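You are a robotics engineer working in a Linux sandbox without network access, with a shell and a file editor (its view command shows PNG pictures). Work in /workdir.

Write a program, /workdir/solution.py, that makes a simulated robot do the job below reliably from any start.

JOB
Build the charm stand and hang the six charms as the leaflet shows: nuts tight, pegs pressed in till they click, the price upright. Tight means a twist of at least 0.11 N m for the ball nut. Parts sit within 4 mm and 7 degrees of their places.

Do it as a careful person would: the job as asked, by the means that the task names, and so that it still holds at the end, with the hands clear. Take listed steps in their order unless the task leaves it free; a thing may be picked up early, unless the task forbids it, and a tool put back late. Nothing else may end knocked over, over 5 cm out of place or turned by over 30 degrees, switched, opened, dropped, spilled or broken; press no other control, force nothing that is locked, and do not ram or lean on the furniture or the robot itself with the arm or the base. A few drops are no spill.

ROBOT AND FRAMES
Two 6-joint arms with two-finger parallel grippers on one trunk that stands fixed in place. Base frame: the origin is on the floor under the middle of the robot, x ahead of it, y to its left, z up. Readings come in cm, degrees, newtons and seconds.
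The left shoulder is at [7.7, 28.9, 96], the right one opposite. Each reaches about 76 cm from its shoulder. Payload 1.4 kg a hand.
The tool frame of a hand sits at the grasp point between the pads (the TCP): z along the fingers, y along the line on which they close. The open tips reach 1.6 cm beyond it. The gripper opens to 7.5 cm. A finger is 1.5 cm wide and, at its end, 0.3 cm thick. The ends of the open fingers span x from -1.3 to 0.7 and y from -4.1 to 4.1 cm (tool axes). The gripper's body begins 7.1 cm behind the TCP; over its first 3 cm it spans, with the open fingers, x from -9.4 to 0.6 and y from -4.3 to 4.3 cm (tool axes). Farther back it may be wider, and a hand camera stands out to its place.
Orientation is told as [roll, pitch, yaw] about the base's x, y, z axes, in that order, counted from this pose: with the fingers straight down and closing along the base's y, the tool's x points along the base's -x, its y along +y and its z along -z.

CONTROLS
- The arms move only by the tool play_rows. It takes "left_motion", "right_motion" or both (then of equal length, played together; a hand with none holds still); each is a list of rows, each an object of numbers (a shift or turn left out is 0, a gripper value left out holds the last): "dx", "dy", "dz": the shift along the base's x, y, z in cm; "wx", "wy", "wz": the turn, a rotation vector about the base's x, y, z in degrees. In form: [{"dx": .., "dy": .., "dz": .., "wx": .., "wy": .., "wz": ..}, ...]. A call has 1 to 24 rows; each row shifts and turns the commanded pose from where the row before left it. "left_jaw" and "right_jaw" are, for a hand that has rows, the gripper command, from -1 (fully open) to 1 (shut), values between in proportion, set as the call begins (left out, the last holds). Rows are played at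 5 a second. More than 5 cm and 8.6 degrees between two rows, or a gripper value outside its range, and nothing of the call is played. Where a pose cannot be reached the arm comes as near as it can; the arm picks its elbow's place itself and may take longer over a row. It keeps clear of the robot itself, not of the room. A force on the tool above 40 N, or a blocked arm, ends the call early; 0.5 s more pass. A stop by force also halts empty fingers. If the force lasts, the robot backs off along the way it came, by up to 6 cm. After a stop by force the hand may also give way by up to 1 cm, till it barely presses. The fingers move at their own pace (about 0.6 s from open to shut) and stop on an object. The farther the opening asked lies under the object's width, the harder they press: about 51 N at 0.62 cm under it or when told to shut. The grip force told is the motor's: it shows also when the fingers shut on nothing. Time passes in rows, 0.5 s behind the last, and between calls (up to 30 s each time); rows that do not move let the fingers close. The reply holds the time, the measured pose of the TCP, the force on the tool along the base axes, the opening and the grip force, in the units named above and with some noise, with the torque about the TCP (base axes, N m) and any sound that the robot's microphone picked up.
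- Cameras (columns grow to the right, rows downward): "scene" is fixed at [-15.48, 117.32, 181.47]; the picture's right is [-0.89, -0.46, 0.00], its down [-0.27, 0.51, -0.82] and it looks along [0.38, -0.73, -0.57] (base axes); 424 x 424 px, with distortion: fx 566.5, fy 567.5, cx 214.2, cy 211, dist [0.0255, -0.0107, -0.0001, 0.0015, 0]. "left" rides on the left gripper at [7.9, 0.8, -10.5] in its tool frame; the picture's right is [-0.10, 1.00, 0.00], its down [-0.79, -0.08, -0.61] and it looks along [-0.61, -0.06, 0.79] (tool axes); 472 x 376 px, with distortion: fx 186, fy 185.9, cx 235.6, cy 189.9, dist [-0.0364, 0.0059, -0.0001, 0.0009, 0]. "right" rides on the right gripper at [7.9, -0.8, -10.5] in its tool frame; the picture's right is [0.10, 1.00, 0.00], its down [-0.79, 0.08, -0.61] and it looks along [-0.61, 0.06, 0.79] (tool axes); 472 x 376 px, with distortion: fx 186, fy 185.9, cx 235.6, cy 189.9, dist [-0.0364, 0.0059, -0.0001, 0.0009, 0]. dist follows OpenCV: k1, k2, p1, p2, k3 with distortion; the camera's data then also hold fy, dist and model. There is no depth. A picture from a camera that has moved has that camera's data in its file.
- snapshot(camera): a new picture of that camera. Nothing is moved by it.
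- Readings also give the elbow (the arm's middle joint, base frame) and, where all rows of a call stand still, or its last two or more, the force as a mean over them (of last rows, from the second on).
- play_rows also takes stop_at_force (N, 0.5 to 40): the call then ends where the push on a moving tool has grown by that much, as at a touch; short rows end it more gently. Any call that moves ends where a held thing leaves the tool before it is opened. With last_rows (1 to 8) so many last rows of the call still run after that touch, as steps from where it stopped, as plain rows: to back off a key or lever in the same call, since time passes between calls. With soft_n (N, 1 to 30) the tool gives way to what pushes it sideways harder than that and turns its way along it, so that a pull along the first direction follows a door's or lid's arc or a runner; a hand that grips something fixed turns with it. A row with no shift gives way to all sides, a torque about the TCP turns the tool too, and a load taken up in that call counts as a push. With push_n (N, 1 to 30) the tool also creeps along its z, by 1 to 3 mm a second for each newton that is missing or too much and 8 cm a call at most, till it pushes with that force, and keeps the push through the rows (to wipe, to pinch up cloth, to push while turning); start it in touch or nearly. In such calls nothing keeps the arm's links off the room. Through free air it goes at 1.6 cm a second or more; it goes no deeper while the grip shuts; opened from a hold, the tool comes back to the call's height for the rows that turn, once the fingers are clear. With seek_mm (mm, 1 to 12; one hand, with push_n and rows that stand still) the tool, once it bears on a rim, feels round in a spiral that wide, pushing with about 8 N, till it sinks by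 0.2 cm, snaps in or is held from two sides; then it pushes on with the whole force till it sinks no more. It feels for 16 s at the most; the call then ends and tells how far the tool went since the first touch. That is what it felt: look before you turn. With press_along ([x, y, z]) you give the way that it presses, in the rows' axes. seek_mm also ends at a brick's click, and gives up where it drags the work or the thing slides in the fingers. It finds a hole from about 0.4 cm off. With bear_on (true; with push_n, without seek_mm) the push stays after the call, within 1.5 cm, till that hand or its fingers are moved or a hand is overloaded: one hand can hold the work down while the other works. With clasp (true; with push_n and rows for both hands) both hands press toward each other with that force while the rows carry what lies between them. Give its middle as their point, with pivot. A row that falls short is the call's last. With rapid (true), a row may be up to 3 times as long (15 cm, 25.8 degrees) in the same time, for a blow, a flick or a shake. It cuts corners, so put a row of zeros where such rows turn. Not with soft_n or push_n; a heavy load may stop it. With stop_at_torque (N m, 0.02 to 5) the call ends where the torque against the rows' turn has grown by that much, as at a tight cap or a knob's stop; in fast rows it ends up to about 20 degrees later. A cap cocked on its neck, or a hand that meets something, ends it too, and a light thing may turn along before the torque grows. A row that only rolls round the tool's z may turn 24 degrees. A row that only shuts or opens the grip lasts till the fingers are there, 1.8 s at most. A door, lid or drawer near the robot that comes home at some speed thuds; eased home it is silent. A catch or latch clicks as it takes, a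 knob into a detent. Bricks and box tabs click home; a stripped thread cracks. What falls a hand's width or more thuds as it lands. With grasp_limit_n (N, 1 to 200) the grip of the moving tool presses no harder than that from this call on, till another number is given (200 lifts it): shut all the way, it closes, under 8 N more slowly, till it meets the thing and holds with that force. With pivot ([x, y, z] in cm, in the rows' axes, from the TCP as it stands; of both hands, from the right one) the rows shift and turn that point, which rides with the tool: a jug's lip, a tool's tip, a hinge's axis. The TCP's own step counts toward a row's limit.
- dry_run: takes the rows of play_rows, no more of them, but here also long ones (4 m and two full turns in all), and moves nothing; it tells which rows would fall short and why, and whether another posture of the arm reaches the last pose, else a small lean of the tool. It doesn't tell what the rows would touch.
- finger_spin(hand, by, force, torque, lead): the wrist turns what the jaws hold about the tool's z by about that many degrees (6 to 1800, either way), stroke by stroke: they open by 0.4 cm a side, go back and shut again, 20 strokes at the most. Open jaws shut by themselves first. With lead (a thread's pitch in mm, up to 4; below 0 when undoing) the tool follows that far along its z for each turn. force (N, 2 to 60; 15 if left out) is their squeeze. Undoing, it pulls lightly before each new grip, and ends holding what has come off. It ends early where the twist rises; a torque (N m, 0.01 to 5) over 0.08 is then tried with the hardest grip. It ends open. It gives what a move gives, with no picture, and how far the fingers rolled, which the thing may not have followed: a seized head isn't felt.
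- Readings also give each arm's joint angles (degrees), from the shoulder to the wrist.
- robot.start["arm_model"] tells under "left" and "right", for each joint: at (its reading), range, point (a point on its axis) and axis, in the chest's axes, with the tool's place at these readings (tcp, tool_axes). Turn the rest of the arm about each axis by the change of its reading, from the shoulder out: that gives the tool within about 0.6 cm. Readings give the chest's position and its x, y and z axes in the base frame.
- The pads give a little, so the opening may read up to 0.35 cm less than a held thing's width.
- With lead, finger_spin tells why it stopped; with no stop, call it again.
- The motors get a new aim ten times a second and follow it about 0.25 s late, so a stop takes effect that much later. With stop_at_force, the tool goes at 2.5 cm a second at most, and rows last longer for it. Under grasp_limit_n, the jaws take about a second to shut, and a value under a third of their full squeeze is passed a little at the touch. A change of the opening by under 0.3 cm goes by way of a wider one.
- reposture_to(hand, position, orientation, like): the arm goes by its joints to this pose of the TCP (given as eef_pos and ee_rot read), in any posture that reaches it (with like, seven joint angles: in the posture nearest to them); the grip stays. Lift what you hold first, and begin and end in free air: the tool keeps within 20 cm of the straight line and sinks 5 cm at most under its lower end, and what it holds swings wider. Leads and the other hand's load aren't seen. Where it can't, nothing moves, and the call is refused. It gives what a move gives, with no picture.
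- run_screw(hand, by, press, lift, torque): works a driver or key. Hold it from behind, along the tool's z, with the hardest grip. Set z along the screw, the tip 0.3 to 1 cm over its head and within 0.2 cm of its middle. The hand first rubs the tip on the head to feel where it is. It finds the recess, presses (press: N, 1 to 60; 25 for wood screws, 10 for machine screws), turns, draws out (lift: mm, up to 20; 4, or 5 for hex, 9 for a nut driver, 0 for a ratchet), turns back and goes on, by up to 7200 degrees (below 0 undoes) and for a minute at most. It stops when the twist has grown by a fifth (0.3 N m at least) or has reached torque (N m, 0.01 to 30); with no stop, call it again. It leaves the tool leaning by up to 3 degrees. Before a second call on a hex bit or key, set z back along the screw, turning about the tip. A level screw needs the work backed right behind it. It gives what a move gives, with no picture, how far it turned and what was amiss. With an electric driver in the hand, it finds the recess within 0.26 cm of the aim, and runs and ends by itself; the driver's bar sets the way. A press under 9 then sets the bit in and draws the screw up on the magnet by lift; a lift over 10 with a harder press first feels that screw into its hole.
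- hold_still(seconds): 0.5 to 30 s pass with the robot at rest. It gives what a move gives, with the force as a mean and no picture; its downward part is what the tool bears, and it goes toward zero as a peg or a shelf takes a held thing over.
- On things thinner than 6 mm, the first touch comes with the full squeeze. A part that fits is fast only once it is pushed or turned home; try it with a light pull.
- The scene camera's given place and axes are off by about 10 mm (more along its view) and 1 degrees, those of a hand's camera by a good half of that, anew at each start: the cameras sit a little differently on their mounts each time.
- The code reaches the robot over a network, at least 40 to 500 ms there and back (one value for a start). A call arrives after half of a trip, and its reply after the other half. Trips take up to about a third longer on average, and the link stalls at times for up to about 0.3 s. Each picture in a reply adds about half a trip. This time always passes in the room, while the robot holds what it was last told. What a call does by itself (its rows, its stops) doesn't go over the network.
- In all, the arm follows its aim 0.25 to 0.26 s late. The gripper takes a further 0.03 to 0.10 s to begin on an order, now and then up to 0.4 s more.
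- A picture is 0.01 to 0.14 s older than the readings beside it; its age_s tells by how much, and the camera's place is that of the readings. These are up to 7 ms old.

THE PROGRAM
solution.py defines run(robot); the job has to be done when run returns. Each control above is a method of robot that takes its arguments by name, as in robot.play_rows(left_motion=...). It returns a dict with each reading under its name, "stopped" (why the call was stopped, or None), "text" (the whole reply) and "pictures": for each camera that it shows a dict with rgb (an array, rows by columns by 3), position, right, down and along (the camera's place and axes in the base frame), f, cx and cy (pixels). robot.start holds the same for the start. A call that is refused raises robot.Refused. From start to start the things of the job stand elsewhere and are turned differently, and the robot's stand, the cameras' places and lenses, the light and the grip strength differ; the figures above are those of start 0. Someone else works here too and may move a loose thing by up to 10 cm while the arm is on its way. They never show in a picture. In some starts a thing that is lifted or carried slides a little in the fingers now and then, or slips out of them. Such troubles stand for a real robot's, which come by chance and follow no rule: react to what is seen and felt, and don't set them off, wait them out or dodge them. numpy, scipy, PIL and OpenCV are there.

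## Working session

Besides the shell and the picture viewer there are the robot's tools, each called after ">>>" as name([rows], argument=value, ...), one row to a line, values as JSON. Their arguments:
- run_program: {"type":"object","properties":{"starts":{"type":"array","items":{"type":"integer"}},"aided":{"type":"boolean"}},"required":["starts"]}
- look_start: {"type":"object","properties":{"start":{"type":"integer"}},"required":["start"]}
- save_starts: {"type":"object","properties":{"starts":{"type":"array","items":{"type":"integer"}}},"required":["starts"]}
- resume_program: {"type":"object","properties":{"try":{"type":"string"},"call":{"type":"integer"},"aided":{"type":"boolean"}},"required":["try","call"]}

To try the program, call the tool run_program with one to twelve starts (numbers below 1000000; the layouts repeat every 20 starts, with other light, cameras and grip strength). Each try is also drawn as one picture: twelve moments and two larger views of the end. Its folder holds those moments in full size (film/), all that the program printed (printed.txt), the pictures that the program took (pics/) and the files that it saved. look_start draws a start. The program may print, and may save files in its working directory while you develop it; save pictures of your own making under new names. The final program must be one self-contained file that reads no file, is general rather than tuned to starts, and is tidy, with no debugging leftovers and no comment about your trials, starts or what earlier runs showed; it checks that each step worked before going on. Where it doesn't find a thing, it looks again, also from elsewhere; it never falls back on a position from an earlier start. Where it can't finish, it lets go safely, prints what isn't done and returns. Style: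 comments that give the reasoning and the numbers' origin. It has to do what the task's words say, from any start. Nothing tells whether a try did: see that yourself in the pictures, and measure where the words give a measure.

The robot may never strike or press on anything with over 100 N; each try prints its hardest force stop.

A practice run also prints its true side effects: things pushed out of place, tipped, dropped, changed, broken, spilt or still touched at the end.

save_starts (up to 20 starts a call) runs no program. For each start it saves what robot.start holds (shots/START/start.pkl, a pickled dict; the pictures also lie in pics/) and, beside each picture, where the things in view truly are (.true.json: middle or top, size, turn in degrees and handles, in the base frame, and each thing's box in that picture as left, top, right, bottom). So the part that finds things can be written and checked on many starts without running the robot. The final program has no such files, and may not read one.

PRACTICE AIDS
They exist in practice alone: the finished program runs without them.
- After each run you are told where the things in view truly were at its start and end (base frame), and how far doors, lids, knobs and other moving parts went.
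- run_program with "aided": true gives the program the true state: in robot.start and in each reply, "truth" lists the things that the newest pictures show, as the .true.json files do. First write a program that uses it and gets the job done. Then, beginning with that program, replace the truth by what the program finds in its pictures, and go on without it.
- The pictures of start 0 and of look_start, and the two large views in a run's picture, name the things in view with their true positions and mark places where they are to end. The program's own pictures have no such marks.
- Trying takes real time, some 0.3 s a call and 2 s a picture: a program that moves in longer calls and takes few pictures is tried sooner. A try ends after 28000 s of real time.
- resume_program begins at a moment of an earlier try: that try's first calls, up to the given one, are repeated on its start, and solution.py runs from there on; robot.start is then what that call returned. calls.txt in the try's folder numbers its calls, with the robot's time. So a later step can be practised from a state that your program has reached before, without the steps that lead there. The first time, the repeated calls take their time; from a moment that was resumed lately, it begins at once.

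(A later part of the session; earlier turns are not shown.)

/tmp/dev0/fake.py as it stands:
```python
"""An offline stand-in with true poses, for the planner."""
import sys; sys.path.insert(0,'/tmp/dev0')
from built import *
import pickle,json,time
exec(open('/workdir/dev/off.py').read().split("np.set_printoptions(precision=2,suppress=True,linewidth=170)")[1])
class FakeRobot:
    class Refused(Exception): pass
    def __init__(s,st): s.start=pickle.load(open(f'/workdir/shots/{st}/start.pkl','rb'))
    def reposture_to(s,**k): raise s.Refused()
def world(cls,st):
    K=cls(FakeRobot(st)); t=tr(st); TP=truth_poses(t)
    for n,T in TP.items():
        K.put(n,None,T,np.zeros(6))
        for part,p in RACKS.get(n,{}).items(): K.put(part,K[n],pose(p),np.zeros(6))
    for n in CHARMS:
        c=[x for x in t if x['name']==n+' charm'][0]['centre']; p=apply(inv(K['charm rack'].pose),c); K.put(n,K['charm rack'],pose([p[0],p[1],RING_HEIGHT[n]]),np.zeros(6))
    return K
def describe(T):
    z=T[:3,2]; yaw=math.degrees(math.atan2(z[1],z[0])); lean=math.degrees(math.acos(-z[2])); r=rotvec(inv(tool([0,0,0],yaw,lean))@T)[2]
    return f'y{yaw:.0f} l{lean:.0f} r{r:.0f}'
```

```bash
cd /workdir && cat src/75_fitting.py src/80_nuts.py
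```

```text
# ---------------------------------------------------------------- putting parts in

# Where a part goes: on which thing, its pose there, the way out and how deep it goes in.
# Each of its leading points, the tips, has a mouth: a point on some thing.
# Let go there, it settles by so much.
Seat = namedtuple("Seat", "base local out depth tips mouths settles", defaults=[0.0])
HOVER = 0.5
PITCH, THREAD = 0.1, 0.62  # the studs' M6 thread, and how far a nut goes on it
DROP = RING - 0.24 - 0.4  # a ring of 0.24 cm wire sinks by this much onto a peg of 0.4 cm radius
HANG = 1.8   # how far from the rail the leaflet shows the charms
CATCH = 0.08  # about how far off its middle a chamfered hole still takes a part


class Fitting(Handling):
    """Brings a part to its seat and feels it in."""

    def goal(self, seat):
        return self[seat.base].pose @ seat.local

    def outward(self, seat):
        return self[seat.base].pose[:3, :3] @ seat.out

    def offsets(self, name, seat):
        """From each mouth to its tip."""
        return apply(self[name].pose, seat.tips) - [apply(self[thing].pose, point) for thing, point in seat.mouths]

    def heights(self, name, seat):
        return self.offsets(name, seat) @ self.outward(seat)

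    def tool_for(self, name, seat, height, aside=0):
        """The tool's pose that has the tips that far before their mouths."""
        goal = self.goal(seat)
        mouths = [apply(self[thing].pose, point) for thing, point in seat.mouths]
        shift = np.mean(mouths - apply(goal, seat.tips), axis=0) + height * self.outward(seat) + aside
        return shifted(goal, shift) @ inv(self[name].local)

    def end_holds(self, name, seat, lift=0.0, **limits):
        """The holds in which the part can be brought to within lift of its seat."""
        out = self.outward(seat)
        return self.holds(name, shifted(self.goal(seat), lift * out), (seat.depth + 1.5 - lift) * out, **limits)

    def fetch(self, name, seat, **limits):
        """Gets the part into a hand that can fit it, and returns that hold."""
        ends = self.end_holds(name, seat, **limits)
        for _ in range(6):
            hand = self.holder(name)
            if hand:
                grip = self.grip_on(name)
                fitting = self.end_holds(name, seat, **{**limits, "grips": [grip], "hands": [hand]})
                if fitting:
                    self.relabel(name, inv(fitting[0].turn))
                    return fitting[0]
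                starts = [Hold(0, hand, grip, np.eye(4), None)]
            else:
                starts = self.starts(name)
            start, change, place = self.chain_of(name, starts, ends)
            log("PLAN", name, start.hand, start.grip.pose[:3, 3], start.grip.pose[:3, 2], type(change).__name__)  #D
            if not hand:
                self.pick(name, start)
            elif isinstance(change, Hold):
                self.set_down(name, change, *place)
            else:
                self.hand_over(name, change, place)
        raise Failed("no grip for its place")

    def relabel(self, name, turn):
        """Counts a symmetric part as turned in itself."""
        thing, A = self[name], carry(inv(turn))
        thing.local = thing.local @ turn
        self.cov[thing.rows] = A @ self.cov[thing.rows]
        self.cov[:, thing.rows] = self.cov[:, thing.rows] @ A.T

    def tip_motions(self, name, seat):
        """How each tip moves with each joint."""
        hand = self.holder(name)
        _, points, axes = self.joints[hand].links(self.q[hand])
        return [np.radians(np.cross(axes, tip - points)).T for tip in apply(self[name].pose, seat.tips)]

    def landing(self, name, seat, error):
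        """Where the tips will meet their mouths, and how that changes with each joint.

        From above they come by the shoulder alone, which is the smoothest joint."""
        out, motions, places = self.outward(seat), [], []
        for J, offset in zip(self.tip_motions(name, seat), self.offsets(name, seat) - error):
            way = J[:, 1] if out[2] > 0.7 else out
            project = np.eye(3) - np.outer(way, out) / (way @ out)
            motions.append(project @ J)
            places.append(project @ offset)
        return np.vstack(motions), np.array(places)

    def line_up(self, name, seat, height, error, within=0.06):
        """Inches the tips in line with their mouths, and that far before them."""
        hand, out = self.holder(name), self.outward(seat)
        # The height matters less. A degree of tilt matters as much as 0.3 mm, and more on a long part.
        weight = max(0.03, 0.006 * self[name].shape.solids[0][2])
        for attempt in range(10):
            J, places = self.landing(name, seat, error)
            high = (self.offsets(name, seat) - error) @ out - height
            log("    line", places.ravel(), high)  #D
            J = np.vstack([J, 0.3 * out @ self.tip_motions(name, seat), weight * jacobian(hand, self.q[hand])[3:]])
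            tilt = weight * rotvec(self[name].pose @ inv(self.goal(seat)))
            step = surest_step(J, np.hstack([places.ravel(), 0.3 * high, tilt]), self.q[hand])
            lined = np.linalg.norm(places, axis=1).max() < within * (1 + attempt / 6)
            if not step.any() or lined and -0.25 < high.mean() < (0.5 if out[2] > 0.7 else 0.2) and norm(tilt) < 0.15:
                return
            self.inch(hand, step)

    def dip(self, name, seat, by):
        """Lowers the part by the shoulder, with the other joints braced against the touch."""
        hand, J = self.holder(name), np.mean(self.tip_motions(name, seat), axis=0)
        self.inch(hand, np.eye(6)[1] * by / -J[2, 1], -0.5 * np.tanh(J[2] / 0.1))

    def bear_down(self, name, seat, error):
        """Lowers the tips to 0.6 cm past their mouths, or till they bear on the rims with a newton, and rubs them there."""
        for _ in range(3):
            self.dip(name, seat, (self.offsets(name, seat) - error)[:, 2].max() + 0.6)
            if (self.offsets(name, seat) - error)[:, 2].max() < 0.15:
                break
        self.wiggle(self.holder(name))

    def guesses(self, name, seat, count=500):
        """Errors that the estimate of the tips may have, most of all along the sight of the hand that holds them."""
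        thing, eye = self[name], self.eyes[self.holder(name)]
        J = np.vstack([thing.pose[:3, :3] @ (carry(pose(-np.asarray(tip))) @ self.relative(self[base], thing))[:3]
                       for tip, (base, _) in zip(seat.tips, seat.mouths)])
        errors = self.random.multivariate_normal(np.zeros(len(J)), 0.5 * J @ self.cov @ J.T, count).reshape(count, -1, 3)
        sight = unit(apply(thing.pose, seat.tips).mean(0) - eye.pose[:3, 3])
        return errors + self.random.normal(size=(count, 1, 1)) * 0.14 * sight + self.random.normal(size=(count, 1, 3)) * 0.05

    def bring(self, name, seat, height):
        """Carries the part to that far before its opening."""
        hand, before = self.holder(name), self.goal(seat)
        self.travel(hand, self.tool_for(name, seat, height))
        self.feel(name)
        self.look(hand)
        self.exits[hand] = (seat.depth + 1) * self.outward(seat)
        if gap(before, self.goal(seat))[0] > 1.5:
            raise Failed("the stand has been moved")

    def hover(self, name, seat):
        """Brings the part to its opening, and the other hand's camera to where it sees that best."""
        other = OTHER[self.holder(name)]
        self.bring(name, seat, 1.8)
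        self.watch(other, self[name], self[seat.base], seat.tips)
        self.look(other)

    def review(self, name, seat, by=0.1):
        """Looks with both cameras at a part that may have pushed the stand by that much, and returns its offsets."""
        self.feel(name)
        self.jostle(self[seat.mouths[0][0]], by)
        self.loosen(name, 0.25)
        self.glance()
        return self.offsets(name, seat)

    def peck(self, name, seat, error):
        """Lowers the tips past their mouths. Returns which went in; unless all did, it rises again."""
        self.bear_down(name, seat, error)
        offsets = self.review(name, seat)
        # A part that sticks in the mouth looks much like one on the rim, so that gets a second nudge.
        if -0.42 < (offsets - error)[:, 2].max() < -0.15:
            self.dip(name, seat, 0.5)
            self.wiggle(self.holder(name))
            offsets = self.review(name, seat)
        sunk = ((offsets - error)[:, 2] < -0.36) & (np.linalg.norm(offsets[:, :2], axis=1) < 0.9)
        if not sunk.all():
            self.dip(name, seat, -HOVER - 0.2)
            self.rest()
        return sunk, offsets

    def enter(self, name, seat, probe):
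        """Probes with the part until it goes into its opening, and returns how far aside it then seems to be.

        Each miss rules out the errors with which it would have gone in, and tells the rim's height."""
        hand, out = self.holder(name), self.outward(seat)
        rubbed = unit(self.tip_motions(name, seat)[0][:, 0]) * (out[2] > 0.7)

        def chance(misses):
            """That a tip goes in when it lands so far off; along the rubbing it may be farther."""
            misses = misses - 0.6 * (misses @ rubbed)[..., None] * rubbed
            return np.exp(-0.5 * (np.linalg.norm(np.cross(misses, out), axis=-1) / CATCH) ** 2)

        self.move(hand, self.tool_for(name, seat, HOVER + 0.2))
        self.glance()
        errors = self.guesses(name, seat)
        odds, near = np.ones(len(errors)), chance(errors[:, None] - errors).min(-1)
        for attempt in range(9):
            best = near[(near @ odds).argmax()] * odds
            error = np.tensordot(best / best.sum(), errors, 1)
            self.line_up(name, seat, HOVER, error)
            log("  lined", self.offsets(name, seat).ravel(), self.uncertainty(self[name], self[seat.base], seat.tips[0])[:3], "elbow", self.q[hand][2])  #D
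            landing = self.landing(name, seat, error)[1] + error
            sunk, offsets = probe(name, seat, error)
            log("PECK", name, attempt, sunk, error.ravel(), offsets.ravel(), truth(name.split()[0])[:2])  #D
            if sunk.all():
                return offsets.mean(0) - (offsets.mean(0) @ out) * out
            caught = chance(landing - errors)
            odds *= np.where(sunk, caught + 0.05, 1 - 0.8 * caught).prod(1)
            odds *= np.exp(-0.5 * (((offsets - errors) @ out)[:, ~sunk].min(1) / (0.06 * (1 + attempt))) ** 2) + 0.01
        raise Failed("it doesn't go in")

    def let_go(self, name, seat, hold, slack=GAP, short=0.0):
        """Leaves the part that far short of its seat, draws the hand away and sees whether the part has stayed."""
        self.homes[name] = seat.local
        self.put(name, self[seat.base], shifted(seat.local, short * seat.out), SEATED)
        self.leave(hold.hand, hold.approach, slack)
        self.doubt(self[name], np.r_[np.abs(seat.out) * 0.3, 0, 0, 0])
        self.glance()
        log("PLACED", name, self[name].seen, self[name].agreement, (inv(seat.local) @ self[name].local)[:3, 3], rotvec(inv(seat.local) @ self[name].local), truth(name.split()[0])[:2], truth("plinth"))  #D
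        self.rest()
        if self[name].seen > 15 and self[name].agreement < 0.2 and kind_of(name) != "peg":
            del self.homes[name]
            self.forget(name)
            raise Failed("it hasn't stayed")

    def shows(self, name, base, local):
        """Whether a close look finds a part at that pose; if so, it is entered there."""
        thing = self.put(name, base, local, [0.3, 0.3, 0.1, 1, 1, 1] if base else 0.5 * ON_TABLE)
        for hand in sorted(HANDS, key=lambda hand: norm(thing.pose[:3, 3] - arm_base(hand))):
            self.watch(hand, thing, self.root(thing), [0 * X])
            self.look(hand)
            log("  SHOWS", name, base and base.name, thing.seen, thing.agreement)  #D
            if thing.seen > 15:
                break
        if thing.seen > 8 and thing.agreement > 0.35:
            return True
        self.forget(name)
        return False

    def find(self, name, seat):
        """Looks for a part that has got away: in its seat, and where it came from."""
        if seat and self.shows(name, self[seat.base], shifted(seat.local, seat.settles * Z)):
            self.homes[name] = shifted(seat.local, min(seat.settles, 0) * Z)
        elif not self.shows(name, *self.origins[name]):
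            raise Failed(f"the {name} is lost")

    def sink(self, name, seat, hold, aside):
        """Lowers a part that has entered, with a light push at the end. Its weight does the last millimetres."""
        self.move(hold.hand, self.tool_for(name, seat, -seat.depth, aside), pace=0.5, free=False)
        for _ in range(2):
            self.push({hold.hand: (-3 * self.outward(seat), apply(self[name].pose, seat.tips).mean(0))})
            heights = self.review(name, seat, 0.15)[:, 2]
            log("  sunk", heights + seat.depth)  #D
            if heights.max() < 0.45 - seat.depth:
                return self.let_go(name, seat, hold)
            self.wiggle(hold.hand)
        raise Failed("it sticks")

    def tilted(self, seat, hand, angle):
        """The seats of a part's two tips when it is tilted by an angle, so that the one far from the hand leads."""
        order = (0, 1) if hand == "right" else (1, 0)
        tilt = turned(seat.local, (order[0] - order[1]) * angle * X, seat.local[:3, 3])
        return [seat._replace(local=tilt, tips=[seat.tips[k]], mouths=[seat.mouths[k]]) for k in order]

    def install(self, name, seat):
        hold = self.fetch(name, seat)
        self.hover(name, seat)
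        self.sink(name, seat, hold, self.enter(name, seat, self.peck))

    def bridge(self, name, seat):
        """Both studs are seldom met at once, so the rail is tilted and goes on one after the other."""
        hold = self.fetch(name, seat)
        ends = self.tilted(seat, hold.hand, 2.8)  # by 1.4 cm over its length
        self.hover(name, ends[0])
        self.enter(name, ends[0], self.peck)
        # The first post now leans wherever the rail goes.
        post = ends[0].mouths[0][0]
        home = self.homes.pop(post)
        try:
            self.doubt(self[post], 1.5 * WOBBLE.sum(0))
            self.watch(OTHER[hold.hand], self[name], self[seat.base], ends[1].tips)
            aside = self.enter(name, ends[1], self.peck)
        finally:
            self.homes[post] = home
        self.rest()
        self.sink(name, seat, hold, aside)

    def slot_in(self, name, seat):
        """The slot is only 1 mm longer than the board, so one corner goes in first, and then against the slot's end."""
        hold = self.fetch(name, seat)
        corner = self.tilted(seat, hold.hand, 6)[0]
        (base, end), = corner.mouths
        inward = -np.sign(end[1]) * Y
        corner = corner._replace(mouths=[(base, end + 0.6 * inward)])
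        self.hover(name, corner)
        aside = self.enter(name, corner, self.peck)
        inward = self[base].pose[:3, :3] @ inward
        aside = aside - (aside @ inward + 0.25) * inward
        self.move(hold.hand, self.tool_for(name, corner, -0.8, aside - 0.6 * inward), pace=0.3, free=False)
        self.sink(name, seat, hold, aside)


def post_seat(side):
    hole = (POST_X, side * POST_Y, PLINTH_TOP)
    return Seat("plinth", pose(hole), Z, TENON, [-TENON * Z], [("plinth", hole)])


def rail_seat(left, right):
    return Seat("plinth", pose((POST_X, 0, PLINTH_TOP + POST)), Z, STUD, [POST_Y * Y, -POST_Y * Y],
                [(post, (POST + STUD) * Z) for post in (left, right)])


def nut_seat(side):
    stud = (0, side * POST_Y, STUD)
    return Seat("rail", pose((0, side * POST_Y, RAIL_HEIGHT)), Z, STUD - RAIL_HEIGHT, [0 * Z], [("rail", stud)], THREAD)


def price_seat():
    return Seat("plinth", pose((SLOT_X, 0, PLINTH_TOP - SLOT_DEPTH)), Z, SLOT_DEPTH, [3 * Y, -3 * Y],
                [("plinth", (SLOT_X, y, PLINTH_TOP)) for y in (3, -3)])


def peg_seat(i):
    hole = (-0.9, peg_y(i), PEG_Z)
    return Seat("rail", pose(hole), -X, PIN, [PIN * X], [("rail", hole)])


def charm_seat(i):
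    """The ring round the middle of its peg; its mouth is the peg's head."""
    return Seat("rail", pose((-0.9 - HANG, peg_y(i), PEG_Z)), -X, -PEG_END - HANG, [0 * X],
                [("rail", (-0.9 + PEG_END, peg_y(i), PEG_Z))], -DROP)


def header_seat():
    return Seat("rail", pose(RAIL_HEIGHT * Z), Z, DOWEL, [(0, y, -DOWEL) for y in (DOWEL_Y, -DOWEL_Y)],
                [("rail", (0, y, RAIL_HEIGHT)) for y in (DOWEL_Y, -DOWEL_Y)])
# ---------------------------------------------------------------- the nuts
# The studs are too far off for the fingers to point down at them, so finger_spin is of no use.
# The hand lies nearly level instead and swings round the stud like a spanner.

NUT_MIDDLE, NUT_WIDTH = 1.1 * Z, 2.6
TIGHT = 0.16  # N m, safely over the 0.11 that is asked for


class Nuts(Fitting):
    """Starts the nuts on their studs and screws them down."""

    def catch_thread(self, name, seat, error):
        """Dips the nut onto the stud. If the thread has caught, the post follows a light pull."""
        self.bear_down(name, seat, error)
        low, before = self.review(name, seat), self[name].pose[2, 3]
        self.dip(name, seat, -0.7)
        self.jostle(self["rail"], 0.4)
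        self.glance()
        rise = self[name].pose[2, 3] - before
        log("  pulled", low.ravel(), self.offsets(name, seat).ravel(), rise, truth("post"))  #D
        return (self.offsets(name, seat) - low)[:, 2] < rise / 2, low

    def start_nut(self, name, seat):
        hold = self.fetch(name, seat, lift=THREAD)
        self.hover(name, seat)
        self.enter(name, seat, self.catch_thread)
        self.dip(name, seat, 0.8)
        self.let_go(name, seat, hold, short=THREAD)

    def spanner(self, name, yaw):
        return tool(apply(self[name].pose, NUT_MIDDLE), yaw, 83) @ pose((-0.05, 0, -0.3))

    def sweep(self, name):
        """The hand and the two headings of the widest swing round a nut, up to 90 degrees."""
        others, best = self.obstacles(HANDS), (0, None, [])
        for hand in HANDS:
            run = []
            for yaw in range(-150, 131, 5):
                q = self.aim_at(hand, self.spanner(name, yaw))
                run = run + [yaw] if leeway(q) > 12 and others.room(self.arm(hand, q, OPEN)[:3], 2) > 1.5 else []
                best = max(best, (len(run), hand, run), key=lambda found: found[0])
        count, hand, run = best
        if count < 5:
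            raise Failed("out of reach")
        spare = max(run[-1] - run[0] - 90, 0) / 2
        return hand, run[-1] - spare, run[0] + spare

    def swing(self, hand, name, yaws, heights):
        """Commands that take the hand round the nut through these headings, at these heights over its grip."""
        poses = [shifted(self.spanner(name, yaw), height * Z) for yaw, height in np.broadcast(yaws, heights)]
        return self.lead(hand, self.straight(hand, poses), 4.4)[0]

    def steady(self, hand, name):
        """The stand would turn with a tight nut, so this hand holds the other post if it can reach that."""
        post = max(POSTS, key=lambda post: gap(self[post].pose, self[name].pose)[0])
        for hold in self.holds(post, self[post].pose, 0 * Z, hands=[hand])[:1]:
            self.grab(post, hold, 12)
            self.busy.add(hand)
            return hold
        self.park(hand)
        return None

    def tighten(self, name):
        """Turns the nut clockwise until it is down and the twist has stopped the hand twice."""
        hand, first, last = self.sweep(name)
        nut, home = self[name], self.homes[name]
        steadying = self.steady(OTHER[hand], name)
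        self.travel(hand, shifted(self.spanner(name, first), 2.5 * Z), NUT_WIDTH + GAP)
        self.exits[hand] = 2.5 * Z
        stops, misses, idle, sure = 0, 0, 0, False
        for stroke in range(45):
            if not sure or stroke % 3 == 0:
                self.look(hand)
            if gap(self.tools[hand].pose, self.spanner(name, first))[0] > 0.25:
                self.settle(hand, self.spanner(name, first), 0.25, 2)
            # So light a grip slips before the thread can strip, but only well over the twist that is needed.
            self.jaws(hand, 0, grasp_limit_n=16 + 2 * min(idle, 3))
            turn, stopped, height = 0.0, False, nut.local[2, 3] - home[2, 3]
            if abs(self.width[hand] - NUT_WIDTH) < 0.35:
                before = self.tools[hand].pose
                stopped = self.play({hand: self.swing(hand, name, np.linspace(first, last, 10)[1:], 0)}, 1, stop_at_torque=TIGHT)
                turn = -rotvec(self.tools[hand].pose @ inv(before))[2]
            else:
                misses += 1
            log("STROKE", name, stroke, turn, stopped, self.width[hand], height, [(t[2], t[3]) for t in truth("nut")], truth("plinth"))  #D
            nut.local = shifted(home, max(height - PITCH * turn / 360, 0) * Z)
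            stops += stopped and height < 0.15
            idle += height < 0.02 and turn > 0
            sure = turn > 0 and height > 0.08 and NUT_WIDTH - self.width[hand] < 0.25
            if stops > 1 or idle > 5 or misses > 5:
                break
            # The fingers open while the hand rests for three rows, and then go back over the rail.
            back = self.swing(hand, name, np.linspace(first - turn, first, 9)[[0, *range(9), 8]], [0.3, *[1.0] * 9, 0])
            self.play({hand: [self.q[hand] + self.lag[hand].mean(0)] * 3 + back}, 2, {hand: NUT_WIDTH + GAP})
            self.jostle(nut, 0.15 if sure else 0.3)
            self.doubt(nut, [0, 0, 0.015, 0, 0, 0])
        self.leave(hand, 2.5 * Z)
        if steadying:
            self.leave(steadying.hand, steadying.approach)
        self.look(hand)
        if stops < 2 and idle < 6:
            raise Failed("it doesn't get tight")
        self.put(name, self["rail"], home, SEATED * [1, 1, 1, 0, 0, 0])
```

```bash
cd /workdir && cat src/50_arms.py src/55_routes.py
```

```text
# ---------------------------------------------------------------- moving the arms
# The joints are springs with friction. So all rows are worked out as joint angles: each
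# joint is told to go past its aim by as much as it will trail, and a force is asked for by
# winding up each joint by its share.

STIFFNESS = np.array([80.0, 80, 80, 10, 10, 10])  # N m per radian, from the sag under known loads
JERK = np.array([0.07, 0.15, 0.22, 0.3, 0.25, 0.18])  # the scatter of where they stop, as they stick and slip
# A motor runs ahead of its joint by a share of its windup. The first joint, which carries no
# weight, also gives at first and stays behind within its gears' play. (By the same calibration.)
FLEX = np.array([0.04, 0.06, 0.035, 0.05, 0.06, 0.08])
GIVE, PLAY = np.array([0.2, 0, 0, 0, 0, 0]), np.array([0.09, 0, 0, 0, 0, 0])
OPEN = 7.5


class Failed(Exception):
    """A step can't go on as it was planned."""


class NoWay(Failed):
    """A move wasn't begun."""


def trailing(hand, q):
    """How far the joints stay behind their command; friction grows with the weight that they carry."""
    elbow, wrist, cross = np.linalg.norm((chain(hand, q)[1][2:5] - arm_base(hand))[:, :2], axis=1) - 2
    return np.array([0.5, 0.38 + 0.012 * elbow + 0.021 * wrist, 1.0, 0.65 + 0.054 * abs(cross - wrist), 0.7, 0.65])


def windup(links, force, at):
    """The joint angles that make the tool press with a force (N) at a point."""
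    _, points, axes = links
    return np.degrees(np.cross(axes, at - points) @ force / 100 / STIFFNESS)


def surest_step(J, error, q):
    """The joints' step that undoes the error best, given that each joint that moves at all adds its scatter."""
    best = np.inf, None
    jerk = JERK / [1, 1, max(math.sin(math.radians(q[2] - BEND)), 0.3), 1, 1, 1]  # a nearly straight elbow is erratic
    for moving in itertools.product((0, 1), repeat=6):
        A = J * moving
        step = np.linalg.solve(A.T @ A + 1e-3 * np.eye(6), -A.T @ error)
        best = min(best, (norm(error + A @ step) ** 2 + norm(A * jerk) ** 2, step), key=lambda pair: pair[0])
    return best[1]


def tool_reading(reply, hand):
    R = Rotation.from_euler("xyz", reply[hand + "_ee_rot"], degrees=True).as_matrix()
    return pose(reply[hand + "_eef_pos"], R @ DOWN)


def camera_reading(picture):
    axes = np.column_stack([picture["right"], picture["down"], picture["along"]])
    return pose(picture["position"], Rotation.from_matrix(axes).as_matrix())


class Arms(Kit):
    """The robot, with the estimate kept up to date by every reply."""

    def __init__(self, robot):
        start = robot.start
        self.mounts = {hand: inv(tool_reading(start, hand)) @ camera_reading(start["pictures"][hand]) for hand in HANDS}
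        super().__init__(self.mounts)
        self.robot = robot
        self.motors, self.q, self.width, self.command = {}, {}, {}, {}
        self.opening = dict.fromkeys(HANDS, OPEN)
        self.lag = {hand: np.zeros((2, 6)) for hand in HANDS}  # what trailing() misses, going down and going up
        self.sounds = ""
        self.pictures = {}
        self.take(start)
        for hand in HANDS:
            self.resync(hand)

    def note(self, hand, T):
        self.motors[hand] = posture(hand, T)
        wound = self.command.setdefault(hand, self.motors[hand]) - self.motors[hand]
        gears = self.motors[hand] - FLEX * np.clip(wound, -15, 15) - GIVE * np.clip(wound, -0.8, 0.8)
        self.q[hand] = np.clip(self.q.get(hand, gears), gears - PLAY, gears + PLAY)
        self.read(hand, self.q[hand], self.width[hand])

    def take(self, reply):
        for hand in HANDS:
            self.width[hand] = reply[hand + "_gripper_width"]
            self.note(hand, tool_reading(reply, hand))
        self.sounds += "".join(line for line in reply["text"].splitlines() if line.startswith("heard"))

    def resync(self, hand):
        """Rows are steps from a command that isn't told, so this sets it to where the arm is."""
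        self.command[hand] = self.motors[hand]
        T = chain(hand, self.motors[hand])[0]
        angles = Rotation.from_matrix(T[:3, :3] @ DOWN).as_euler("xyz", degrees=True)
        try:
            self.take(self.robot.reposture_to(hand=hand, position=T[:3, 3].tolist(), orientation=angles.tolist()))
        except self.robot.Refused:
            pass

    def play(self, commands, still=2, openings=None, insist=False, **options):
        """Plays a list of commanded postures for each hand, one to a row, and then rows that stand still.

        Returns whether stop_at_torque ended it."""
        rows = {hand: [] for hand in commands}
        for hand, path in commands.items():
            for q in path:
                A, B = chain(hand, self.command[hand])[0], chain(hand, q)[0]
                step = np.concatenate([B[:3, 3] - A[:3, 3], rotvec(B[:3, :3] @ A[:3, :3].T)])
                parts = int(max(norm(step[:3]) / 4.9, norm(step[3:]) / 8.5)) + 1  # the most that a row may take
                rows[hand] += [dict(zip(("dx", "dy", "dz", "wx", "wy", "wz"), (step / parts).tolist()))] * parts
                self.command[hand] = q
        count = max(map(len, rows.values())) + still
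        for hand in rows:
            rows[hand] += [{"dx": 0.0}] * (count - len(rows[hand]))
        for hand, opening in (openings or {}).items():
            self.opening[hand] = opening
            options[hand + "_jaw"] = float(np.clip(1 - 2 * opening / OPEN, -1, 1))
        for first in range(0, count, 24):
            reply = self.robot.play_rows(**{hand + "_motion": rows[hand][first:first + 24] for hand in rows}, **options)
            self.take(reply)
            stopped = reply["stopped"] or ""
            short = max(map(float, re.findall(r"short by ([0-9.]+) cm", reply["text"])), default=None)
            if stopped or short is not None:
                for hand in rows:
                    self.resync(hand)
                if "torque grew" in stopped:
                    return True
                # Friction at full stretch, or a push that was asked for, also counts as a block.
                harmless = not stopped or "blocked" in stopped or insist and "its limit" in stopped
                if not (harmless and (insist or count < 5) or not stopped and short < 1 and first + 24 >= count):
                    raise Failed(stopped or "the arm falls short")
        return False

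    def jaws(self, hand, opening, **options):
        self.play({hand: []}, 2, {hand: min(opening, OPEN)}, **options)

    def ease(self, *hands):
        """Takes the windup out of the joints, so that nothing jumps when the fingers let go."""
        self.play({hand: [self.q[hand] + self.lag[hand].mean(0)] for hand in hands}, 0)

    def push(self, forces, postures=None, rows=4, still=2):
        """Presses with each hand's (force, point), from the postures or else from where the arms stand."""
        commands = {}
        for hand, (force, at) in forces.items():
            q = (postures or self.q)[hand]
            extra = windup(self.joints[hand].links(q), force, at)
            extra += np.clip(extra, -1, 1) * trailing(hand, q) + self.lag[hand].mean(0)
            commands[hand] = [self.command[hand] + (q + extra - self.command[hand]) * (i + 1) / rows for i in range(rows)]
        self.play(commands, still, insist=True)

    def aim_at(self, hand, T):
        """The readings at which the tool is truly at T, or at each of many poses."""
        return self.joints[hand].readings(T @ inv(self.tools[hand].local))

    def bearing(self, hand, q):
        """The windup that carries the hand's load."""
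        total = np.zeros(6)
        for thing in self.things.values():
            if thing.under(self.tools[hand]):
                links = self.joints[hand].links(q)
                middle = apply(links[0] @ inv(self.tools[hand].pose) @ thing.pose, thing.shape.solids[0][1])
                total += windup(links, WEIGHT.get(kind_of(thing.name), 0) * Z, middle)
        return total

    def lead(self, hand, way, pace):
        """Commands that take the arm through the postures of way, at up to pace cm a row."""
        way = np.array([self.q[hand], *way])
        lengths = []
        for a, b in zip(way, way[1:]):
            moves = np.array([jacobian(hand, q) @ (b - a) for q in (a, (a + b) / 2, b)])
            lengths.append(max(np.linalg.norm(moves[:, :3], axis=1).max(), np.linalg.norm(moves[:, 3:], axis=1).max() / 1.6))
        along = np.concatenate([[0], np.cumsum(lengths)])
        # The rows grow and shrink by 1 cm at a time, or the soft wrist would swing.
        for n in itertools.count(1):
            strides = np.minimum(np.minimum(np.arange(n), np.arange(n)[::-1]) + min(pace, 1.4) / 2, pace)
            if strides.sum() >= along[-1] - 0.3:
                break
        stops = np.cumsum(strides) * along[-1] / strides.sum()
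        path = np.column_stack([np.interp(stops, along, column) for column in way.T])
        commands, turn, side = [], way[0].copy(), np.zeros(6)
        for q in path:
            moving = np.abs(q - turn) > 0.12
            side[moving], turn[moving] = np.sign(q - turn)[moving], q[moving]
            lag = np.select([side < 0, side > 0], self.lag[hand], self.lag[hand].mean(0))
            commands.append(q + side * trailing(hand, q) + lag + self.bearing(hand, q))
        return commands, side

    def learn(self, hand, aim, side, rate):
        """Takes note of what the joints missed their aim by. Near full stretch that says nothing."""
        if self.q[hand][2] > JOINT_MIN[2] + 15:
            miss = np.clip(aim - self.q[hand], -0.6, 0.6) * np.array([side < 0, side > 0])
            self.lag[hand] = np.clip(self.lag[hand] + rate * miss, -0.45, 0.45)

    def glide(self, ways, pace=3.8, free=True, still=2, **options):
        """Moves each hand along its list of postures. In free air, what it then misses by is learnt."""
        before = dict(self.q)
        leads = {hand: self.lead(hand, way, pace) for hand, way in ways.items()}
        self.play({hand: commands for hand, (commands, _) in leads.items()}, still, **options)
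        for hand, (_, side) in leads.items():
            trace(self, hand, ways[hand][-1], len(leads[hand][0]))  #D
            if free and still:
                self.learn(hand, ways[hand][-1], side * (np.abs(self.q[hand] - before[hand]) > 1), 0.12)

    def inch(self, hand, step, brace=0.0):
        """Turns some joints by a little. The others rest midway in their friction, or that share of it to one side."""
        q, side = self.q[hand], np.sign(step)
        lag = np.select([side < 0, side > 0], self.lag[hand], self.lag[hand].mean(0))
        edge = q + lag + self.bearing(hand, q) + np.where(side, side, brace) * trailing(hand, q)
        self.play({hand: [edge + side * np.maximum(side * (self.command[hand] - edge), 0) + step]}, 1)
        trace(self, hand, q + step, 0)  #D
        if not np.any(brace):
            self.learn(hand, q + step, side, 0.3)

    def straight(self, hand, poses, within=1.0):
        """Postures along the straight lines through the poses, or within that of them at the end of the arm's reach."""
        way, A, q = [], self.tools[hand].pose, self.q[hand]
        for B in poses:
            distance, angle = gap(A, B)
            n = max(1, math.ceil(distance / 2), math.ceil(angle / 6))
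            for T in [between(A, B, (i + 1) / n) for i in range(n)]:
                way.append(np.clip(self.aim_at(hand, T), np.minimum(JOINT_MIN - 1, q), np.maximum(JOINT_MAX + 1, q)))
                if gap(self.joints[hand].links(way[-1])[0], T)[0] > within:
                    raise NoWay("out of reach")
            A = B
        return way

    def move(self, hand, *poses, pace=1.2, within=1.0, **options):
        self.glide({hand: self.straight(hand, poses, within)}, pace, **options)

    def withdraw(self, hand, shift, pace=1.2):
        """Shifts a hand as nearly by that much as it can."""
        self.move(hand, shifted(self.tools[hand].pose, shift), pace=pace, within=np.inf, insist=True)

    def wiggle(self, hand):
        """Swings the arm slowly to either side, by enough to rub a part that bears on a rim some 3 mm along it."""
        slack = trailing(hand, self.q[hand])[0]
        swings = [*np.multiply((0.5, 0.75, 1, 1, -0.3, -0.55, -0.8, -1, -1), slack + 0.8), slack, slack, 0]
        self.play({hand: [self.command[hand] + swing * np.eye(6)[0] for swing in swings]}, 1, insist=True)

    def picture(self, hand):
        data = self.robot.snapshot(camera=hand)["pictures"][hand]
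        # The camera's place is a newer and finer reading than the last reply's.
        self.note(hand, camera_reading(data) @ inv(self.mounts[hand]))
        pic = self.pictures[hand] = Picture(data, hand)
        self.balance(pic)
        return pic
# ---------------------------------------------------------------- keeping clear


PARKED = {"left": ((28, 35, 104), -25, 28), "right": ((28, -35, 104), 25, 28)}  # TCP, heading and lean
WALL = -51.0  # the nearest that the wall may be


class Obstacles:
    """Bodies, as (shape, pose) pairs, that stand still while others move among them."""

    def __init__(self, bodies):
        self.points = np.vstack([apply(T, shape.skin) for shape, T in bodies])
        planes = [solid[0] @ inv(T) for shape, T in bodies for solid in shape.solids]
        self.firsts = np.cumsum([0] + [len(p) for p in planes[:-1]])
        self.planes = np.vstack(planes)

    def room(self, bodies, enough=1.0):
        """The least distance to other bodies, up to enough."""
        corners = np.vstack([apply(T, shape.corners) for shape, T in bodies])
        outside = self.planes[:, :3] @ corners.T + self.planes[:, 3:]
        least = min(enough, np.maximum.reduceat(outside, self.firsts).min())
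        if least <= 0:
            return least
        points = self.points[((self.points > corners.min(0) - least) & (self.points < corners.max(0) + least)).all(1)]
        for shape, T in bodies if len(points) else ():
            local = apply(inv(T), points)
            for planes, middle, radius, _ in shape.solids:
                near = local[np.einsum("ij,ij->i", local - middle, local - middle) < (radius + least) ** 2]
                if len(near):
                    least = min(least, (planes[:, :3] @ near.T + planes[:, 3:]).max(0).min())
        return least


def bare_box(lo, hi):
    """A solid so large that only its faces matter."""
    return Shape().solid(cuboid(lo, hi), spacing=500)


class Routes(Arms):
    """Moves that keep clear of the things, of the room and of the other arm."""

    def __init__(self, robot):
        super().__init__(robot)
        self.forearm = Shape().solid(cuboid((-3, -3.2, -3.5), (FORE, 3.2, 5)), spacing=2.5)
        self.wrist = Shape().solid(cuboid((-3.3, -3.3, -10), (9, 3.3, 3.3)), spacing=2.0)
        self.busy = set()  # the empty hands that have to stay where they are
        self.exits = {}    # for a hand that is close in among things, the shift that gets it out
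        # The platform that the arms stand on and the mast on it, as dry_run tells them.
        self.fixed = [(bare_box((-40, -50, 0), (17, 50, 88)), np.eye(4)), (bare_box((-20, -8, 0), (-3, 8, 200)), np.eye(4))]
        self.furnish(np.eye(4), WALL)

    def furnish(self, room, wall):
        """Enters the table, and the wall at its right end, in the room's frame."""
        self.fixed[2:] = [(bare_box((20, -150, 0), (150, 150, TABLE)), room), (bare_box((-50, -150, 0), (150, wall, 200)), room)]

    def gripper(self, hand, T, width):
        fingers = [(finger.shape, T @ pose(s * width / 2 * Y)) for s, finger in zip((1, -1), self.fingers[hand])]
        return [(self.tools[hand].shape, T)] + fingers

    def arm(self, hand, q, width):
        """The bodies from the forearm to the fingers at the readings q."""
        T, points, axes = self.joints[hand].links(q)
        along, up = unit(points[3] - points[2]), unit(points[3] - points[4])
        return [(self.forearm, pose(points[2], np.column_stack([along, axes[2], np.cross(along, axes[2])]))),
                (self.wrist, pose(points[3], np.column_stack([np.cross(axes[2], up), axes[2], up]))),
                *self.gripper(hand, T @ self.tools[hand].local, width)]

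    def load(self, hand):
        return [thing for thing in self.things.values() if thing.under(self.tools[hand])]

    def obstacles(self, hands, but=()):
        """Everything but these hands, what they carry and the things but."""
        moving = [self.tools[hand] for hand in hands] + list(but)
        bodies = [(thing.shape, thing.pose) for thing in self.things.values() if not any(map(thing.under, moving))]
        for hand in set(HANDS) - set(hands):
            bodies += self.arm(hand, self.q[hand], self.width[hand])
        return Obstacles(self.fixed + bodies)

    def route(self, hand, goal, width):
        """A free way to a posture. The arm strays from the start, so it should get clear of things quickly."""
        for steepness, scatter in ((0.25, 0), (0.15, 20), (0.06, 30)):
            way = self.shortest(hand, goal, width, steepness, scatter)
            if way:
                log("  lenient route", steepness) if scatter else None  #D
                return way
        raise NoWay("no free way")

    def shortest(self, hand, goal, width, steepness, scatter):
        """The shortest way over places above and behind the two ends and scattered round them, or None."""
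        obstacles = self.obstacles([hand])
        other = Obstacles(self.arm(OTHER[hand], self.q[OTHER[hand]], self.width[OTHER[hand]]))
        load = [(thing.shape, inv(self.tools[hand].pose) @ thing.pose) for thing in self.load(hand)]

        def room(q, enough):
            """The room to the things and to the other arm."""
            bodies = self.arm(hand, q, width)
            carried = [(shape, bodies[2][1] @ T) for shape, T in load]
            return np.array([obstacles.room(bodies + carried, enough), other.room(bodies, enough + 1.5)])

        def length(a, b):
            """About how far the fastest part of the hand goes."""
            move = jacobian(hand, (a + b) / 2) @ (b - a)
            return norm(move[:3]) + 0.25 * norm(move[3:]) + 0.1 * norm(b - a) + 1e-3

        def free(a, b):
            # The arm strays by up to a cm on the way, and the robot holds back a row that comes
            # near its other arm. Next to the ends, less room than that calls for has to do.
            total, done = length(a, b), 0.0
            first, last = room(a, 2.0), room(b, 2.0)
            while done < total:
                needed = np.minimum(first + steepness * done, last + steepness * (total - done)) - 0.3
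                spare = (room(a + (b - a) * done / total, 6.0) - np.clip(needed, np.minimum(first, last) / 2 - 0.05, [2.0, 3.2])).min()
                if spare < 0:
                    return False
                done += max(spare, 1.0)
            return True

        nodes = [self.q[hand], goal]
        if free(*nodes):
            return [goal]
        for q in nodes[:2] + [(nodes[0] + goal) / 2]:
            T = self.arm(hand, q, width)[2][1]
            home = unit((arm_base(hand) - T[:3, 3]) * [1, 1, 0])
            for shift in [back + up * Z for back in (0 * Z, -4 * T[:3, 2], -10 * T[:3, 2], 9 * home, 18 * home) for up in (0, 4, 9, 17)][1:]:
                nodes.append(self.aim_at(hand, shifted(T, shift)))
            nodes += [q + step for step in self.random.normal(size=(scatter, 6)) * [8, 8, 12, 15, 12, 20] - [0, 8, 0, 0, 0, 0]]
        nodes += list(self.random.uniform([-10, -20, 70, 0, 60, -90], [40, 30, 120, 70, 120, 90], (12, 6)))
        least = np.min([[1.0, 2.0], room(nodes[0], 2.0), room(goal, 2.0)], 0)
        nodes = nodes[:2] + [q for q in nodes[2:] if leeway(q) > 0 and (room(q, 2.0) > least).all()]
        costs = np.zeros((len(nodes), len(nodes)))
        for i, j in itertools.combinations(range(len(nodes)), 2):
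            costs[i, j] = costs[j, i] = length(nodes[i], nodes[j]) + 3
        checked = set()
        for _ in range(250):
            towards = dijkstra(costs, indices=1, return_predecessors=True)[1]
            if towards[0] < 0:
                break
            way = [0]
            while way[-1] != 1:
                way.append(towards[way[-1]])
            for i, j in zip(way, way[1:]):
                if (i, j) not in checked and not free(nodes[i], nodes[j]):
                    costs[i, j] = costs[j, i] = 0
                    break
                checked.add((i, j))
            else:
                return [nodes[i] for i in way[1:]]
        return None

    def park(self, hand):
        if gap(self.tools[hand].pose, tool(*PARKED[hand]))[0] > 4:
            self.glide({hand: self.route(hand, self.aim_at(hand, tool(*PARKED[hand])), self.width[hand])})

    def travel(self, hand, T, opening=None):
        """Takes a hand to T through free air; an empty hand that is in the way makes room."""
        goal, other = self.aim_at(hand, T), OTHER[hand]
        if leeway(goal) < 0:
            raise NoWay("out of reach")
        if not self.load(other) and other not in self.busy:
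            idle = Obstacles(self.arm(other, self.q[other], OPEN))
            if any(idle.room(self.arm(hand, goal + share * (self.q[hand] - goal), OPEN), 5) < 5 for share in np.arange(0, 0.9, 0.2)):
                self.park(other)
        # The fingers open on the way only if they have room for it from the start.
        opening = opening and min(opening, OPEN)
        early = opening and (opening < self.width[hand] or self.obstacles([hand]).room(self.arm(hand, self.q[hand], opening), 2) > 1.5)
        way = self.route(hand, goal, max(self.width[hand], opening if early else 0))
        self.exits.pop(hand, None)
        self.glide({hand: way}, openings={hand: opening} if early else None)
        if gap(self.tools[hand].pose, T)[0] > 1.5:
            self.resync(hand)
            self.glide({hand: [goal]}, 1.2)
        if opening and not early:
            self.jaws(hand, opening)
```

```bash
cd /workdir && ls runs | tail -5; ls runs/*033* | head -20; for d in runs/*033*/*/; do echo $d $(grep -E "DONE" $d/log.txt | tail -1) $(grep -c LOOK $d/log.txt); done; df -h /workdir | tail -1; cat dev/brief.py dev/lg.py dev/fake.py dev/top.py
```

```text
037_start45
037_start46
037_start52
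037_start54
037_start56
runs/033_start20:
calls.txt
ck_left_post.pkl
ck_nut_0_started.pkl
ck_nut_0_tight.pkl
ck_nut_1_started.pkl
ck_nut_1_tight.pkl
ck_rail.pkl
ck_right_post.pkl
ck_stand_within_reach.pkl
ck_survey.pkl
film
film.png
log.txt
o
printed.txt
solution.py
trace.txt

runs/033_start21:
runs/033_start20/film/
runs/033_start20/o/
runs/033_start21/film/
runs/033_start21/o/
runs/033_start22/film/
runs/033_start22/o/
runs/033_start23/film/
runs/033_start23/o/
runs/033_start26/film/
runs/033_start26/o/
runs/033_start27/film/
runs/033_start27/o/
runs/033_start28/film/
runs/033_start28/o/
runs/033_start29/film/
runs/033_start29/o/
runs/033_start31/film/
runs/033_start31/o/
runs/033_start33/film/
runs/033_start33/o/
runs/033_start34/film/
runs/033_start34/o/
runs/033_start37/film/
runs/033_start37/o/
/dev/vda        252G  7.7G   74G  10% /
import sys,re
for f in sys.argv[1:]:
  for l in open(f):
    if not l.startswith('=='): print(l.rstrip()[:200]); continue
    h,b=l.rstrip().split(':',1); P=b.split(' | ')
    pl=[float(x) for x in re.findall(r'plan ([0-9.inf]+)',b)]
    print(h,'pegmax',max(pl,default=0),'hands',b.count('HAND'),' | '.join(re.sub(r'( FAILED [^@]*@\S+)(.*?)\1',r'\1 x2',p)[:170] for p in P if re.search('FAILED|ROOM|DRAW|RELAY|ASKEW|HAND HAND',p)))
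"""lg.py run from to [regex-to-drop] : log lines between two call numbers"""
import sys,re
run,a,b=sys.argv[1],int(sys.argv[2]),int(sys.argv[3]); drop=sys.argv[4] if len(sys.argv)>4 else r'  line |strayed|lined'
for l in open(f'/workdir/runs/{run}/log.txt'):
    m=re.match(r'\[(\d+)\|\d+\] *(.*)',l)
    if m and a<=int(m[1])<=b and not re.search(drop,l): print(m[1],re.sub(r'  +',' ',m[2])[:int(sys.argv[5]) if len(sys.argv)>5 else 150])
"""An offline stand-in with true poses, for the planner."""
import sys; sys.path.insert(0,'/workdir/dev')
import subprocess,os; os.environ.get("NOBUILD") or subprocess.run([sys.executable,"/workdir/dev/build.py"])
from built import *
import pickle,json,time
exec(open('/workdir/dev/off.py').read().split("np.set_printoptions(precision=2,suppress=True,linewidth=170)")[1])
class FakeRobot:
    class Refused(Exception): pass
    def __init__(s,st): s.start=pickle.load(open(f'/workdir/shots/{st}/start.pkl','rb'))
    def reposture_to(s,**k): raise s.Refused()
def world(cls,st):
    K=cls(FakeRobot(st)); t=tr(st); TP=truth_poses(t)
    for n,T in TP.items():
        K.put(n,None,T,np.zeros(6))
        for part,p in RACKS.get(n,{}).items(): K.put(part,K[n],pose(p),np.zeros(6))
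    for n in CHARMS:
        c=[x for x in t if x['name']==n+' charm'][0]['centre']; p=apply(inv(K['charm rack'].pose),c); K.put(n,K['charm rack'],pose([p[0],p[1],RING_HEIGHT[n]]),np.zeros(6))
    return K
def describe(T):
    z=T[:3,2]; yaw=math.degrees(math.atan2(z[1],z[0])); lean=math.degrees(math.acos(-z[2])); r=rotvec(inv(tool([0,0,0],yaw,lean))@T)[2]
    return f'y{yaw:.0f} l{lean:.0f} r{r:.0f}'
"""top views: top.py STARTS -> v/a.png"""
from sim import *
def top(K,label,sc=4.2):
    im=np.full((int(72*sc),int(112*sc),3),255,np.uint8); P=lambda p:np.int32(np.c_[(46-p[:,1])*sc,(86-p[:,0])*sc])
    for y in range(-60,50,10): cv2.line(im,*map(tuple,P(np.array([[14,y],[86,y]])).tolist()),(225,225,225) if y else (170,170,170))
    for x in range(20,90,10): cv2.line(im,*map(tuple,P(np.array([[x,-66],[x,46]])).tolist()),(225,225,225) if x!=50 else (170,170,170))
    for shape,T in [(t.shape,t.pose) for t in K.things.values()]+K.fixed[4:]:
        cv2.polylines(im,[cv2.convexHull(P(apply(T,shape.corners)))],True,(0,0,200) if shape is K['plinth'].shape else (60,60,60))
    for t in tr(K.st):
        if not any(k in t['name'] for k in ('charm','post','rail','nut','plinth','price','header')): p=P(np.array([t['centre']]))[0]; cv2.circle(im,tuple(p.tolist()),3,(200,0,0),-1); cv2.putText(im,t['name'][:12],tuple((p+4).tolist()),0,.35,(200,0,0))
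    cv2.putText(im,label,(4,18),0,.7,(0,0,0),2); return im
if __name__=='__main__':
    L.quiet=True; ims=[]
    for st in map(int,sys.argv[1:]): K=make(st); K.st=st; ims.append(top(K,str(st)))
    sheet(ims,3,'/workdir/v/a.png')grep: runs/033_start20/film//log.txt: No such file or directory
grep: runs/033_start20/film//log.txt: No such file or directory
grep: runs/033_start20/o//log.txt: No such file or directory
grep: runs/033_start20/o//log.txt: No such file or directory
grep: runs/033_start21/film//log.txt: No such file or directory
grep: runs/033_start21/film//log.txt: No such file or directory
grep: runs/033_start21/o//log.txt: No such file or directory
grep: runs/033_start21/o//log.txt: No such file or directory
grep: runs/033_start22/film//log.txt: No such file or directory
grep: runs/033_start22/film//log.txt: No such file or directory
grep: runs/033_start22/o//log.txt: No such file or directory
grep: runs/033_start22/o//log.txt: No such file or directory
grep: runs/033_start23/film//log.txt: No such file or directory
grep: runs/033_start23/film//log.txt: No such file or directory
grep: runs/033_start23/o//log.txt: No such file or directory
grep: runs/033_start23/o//log.txt: No such file or directory
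grep: runs/033_start26/film//log.txt: No such file or directory
grep: runs/033_start26/film//log.txt: No such file or directory
grep: runs/033_start26/o//log.txt: No such file or directory
grep: runs/033_start26/o//log.txt: No such file or directory
grep: runs/033_start27/film//log.txt: No such file or directory
grep: runs/033_start27/film//log.txt: No such file or directory
grep: runs/033_start27/o//log.txt: No such file or directory
grep: runs/033_start27/o//log.txt: No such file or directory
grep: runs/033_start28/film//log.txt: No such file or directory
grep: runs/033_start28/film//log.txt: No such file or directory
grep: runs/033_start28/o//log.txt: No such file or directory
grep: runs/033_start28/o//log.txt: No such file or directory
grep: runs/033_start29/film//log.txt: No such file or directory
grep: runs/033_start29/film//log.txt: No such file or directory
grep: runs/033_start29/o//log.txt: No such file or directory
grep: runs/033_start29/o//log.txt: No such file or directory
grep: runs/033_start31/film//log.txt: No such file or directory
grep: runs/033_start31/film//log.txt: No such file or directory
grep: runs/033_start31/o//log.txt: No such file or directory
grep: runs/033_start31/o//log.txt: No such file or directory
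grep: runs/033_start33/film//log.txt: No such file or directory
grep: runs/033_start33/film//log.txt: No such file or directory
grep: runs/033_start33/o//log.txt: No such file or directory
grep: runs/033_start33/o//log.txt: No such file or directory
grep: runs/033_start34/film//log.txt: No such file or directory
grep: runs/033_start34/film//log.txt: No such file or directory
grep: runs/033_start34/o//log.txt: No such file or directory
grep: runs/033_start34/o//log.txt: No such file or directory
grep: runs/033_start37/film//log.txt: No such file or directory
grep: runs/033_start37/film//log.txt: No such file or directory
grep: runs/033_start37/o//log.txt: No such file or directory
grep: runs/033_start37/o//log.txt: No such file or directory
```

```bash
cd /workdir && for d in runs/033_start*; do echo $d $(grep -E "DONE" $d/log.txt | tail -1) $(grep -c LOOK $d/log.txt) $(stat -c '%w %y' $d/log.txt | cut -c12-19,47-55); done; ls -la runs/033_start20 | head -30
```

```text
runs/033_start20 [565|1344] DONE nut 1 tight 882 s cpu 58 184 22:26:32 23:15:18
runs/033_start21 [781|1410] DONE header 228 s cpu 156 279 22:25:02 23:02:47
runs/033_start22 [676|948] DONE stand within reach 0 s cpu 67 269 22:26:36 23:00:10
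runs/033_start23 [1031|1555] DONE header 252 s cpu 194 345 22:26:36 23:19:03
runs/033_start26 [980|1294] DONE stand within reach 0 s cpu 96 399 22:27:48 23:14:15
runs/033_start27 [1100|2095] DONE stand within reach 0 s cpu 85 334 22:25:02 23:36:51
runs/033_start28 [274|405] DONE stand within reach 0 s cpu 41 125 22:25:05 22:46:02
runs/033_start29 [886|1546] DONE stand within reach 0 s cpu 65 277 22:25:03 23:20:15
runs/033_start31 [139|162] DONE stand within reach 0 s cpu 19 203 22:27:59 22:51:20
runs/033_start33 [306|306] DONE right post 673 s cpu 30 123 22:27:47 22:41:50
runs/033_start34 [788|1358] DONE header 91 s cpu 146 307 22:26:34 23:00:54
runs/033_start37 [103|129] DONE right post 270 s cpu 16 237 22:27:56 22:52:26
total 3604
drwxr-xr-x  4 agent agent    4096 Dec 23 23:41 .
drwxr-xr-x 85 agent agent    4096 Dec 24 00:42 ..
-rw-r--r--  1 agent agent   17070 Jan  1  1970 calls.txt
-rw-r--r--  1 agent agent  258141 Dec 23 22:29 ck_left_post.pkl
-rw-r--r--  1 agent agent  258650 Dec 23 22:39 ck_nut_0_started.pkl
-rw-r--r--  1 agent agent  258652 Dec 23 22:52 ck_nut_0_tight.pkl
-rw-r--r--  1 agent agent  258821 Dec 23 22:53 ck_nut_1_started.pkl
-rw-r--r--  1 agent agent  258820 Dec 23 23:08 ck_nut_1_tight.pkl
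-rw-r--r--  1 agent agent  258482 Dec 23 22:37 ck_rail.pkl
-rw-r--r--  1 agent agent  258319 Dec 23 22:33 ck_right_post.pkl
-rw-r--r--  1 agent agent  258141 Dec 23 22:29 ck_stand_within_reach.pkl
-rw-r--r--  1 agent agent  257963 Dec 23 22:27 ck_survey.pkl
drwxr-xr-x  2 agent agent    4096 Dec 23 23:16 film
-rw-r--r--  1 agent agent 1167834 Jan  1  1970 film.png
-rw-r--r--  1 agent agent   42610 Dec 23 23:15 log.txt
drwxr-xr-x  2 agent agent   12288 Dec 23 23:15 o
-rw-r--r--  1 agent agent      30 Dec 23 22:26 printed.txt
-rw-r--r--  1 agent agent     390 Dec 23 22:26 solution.py
-rw-r--r--  1 agent agent   53544 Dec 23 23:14 trace.txt
```

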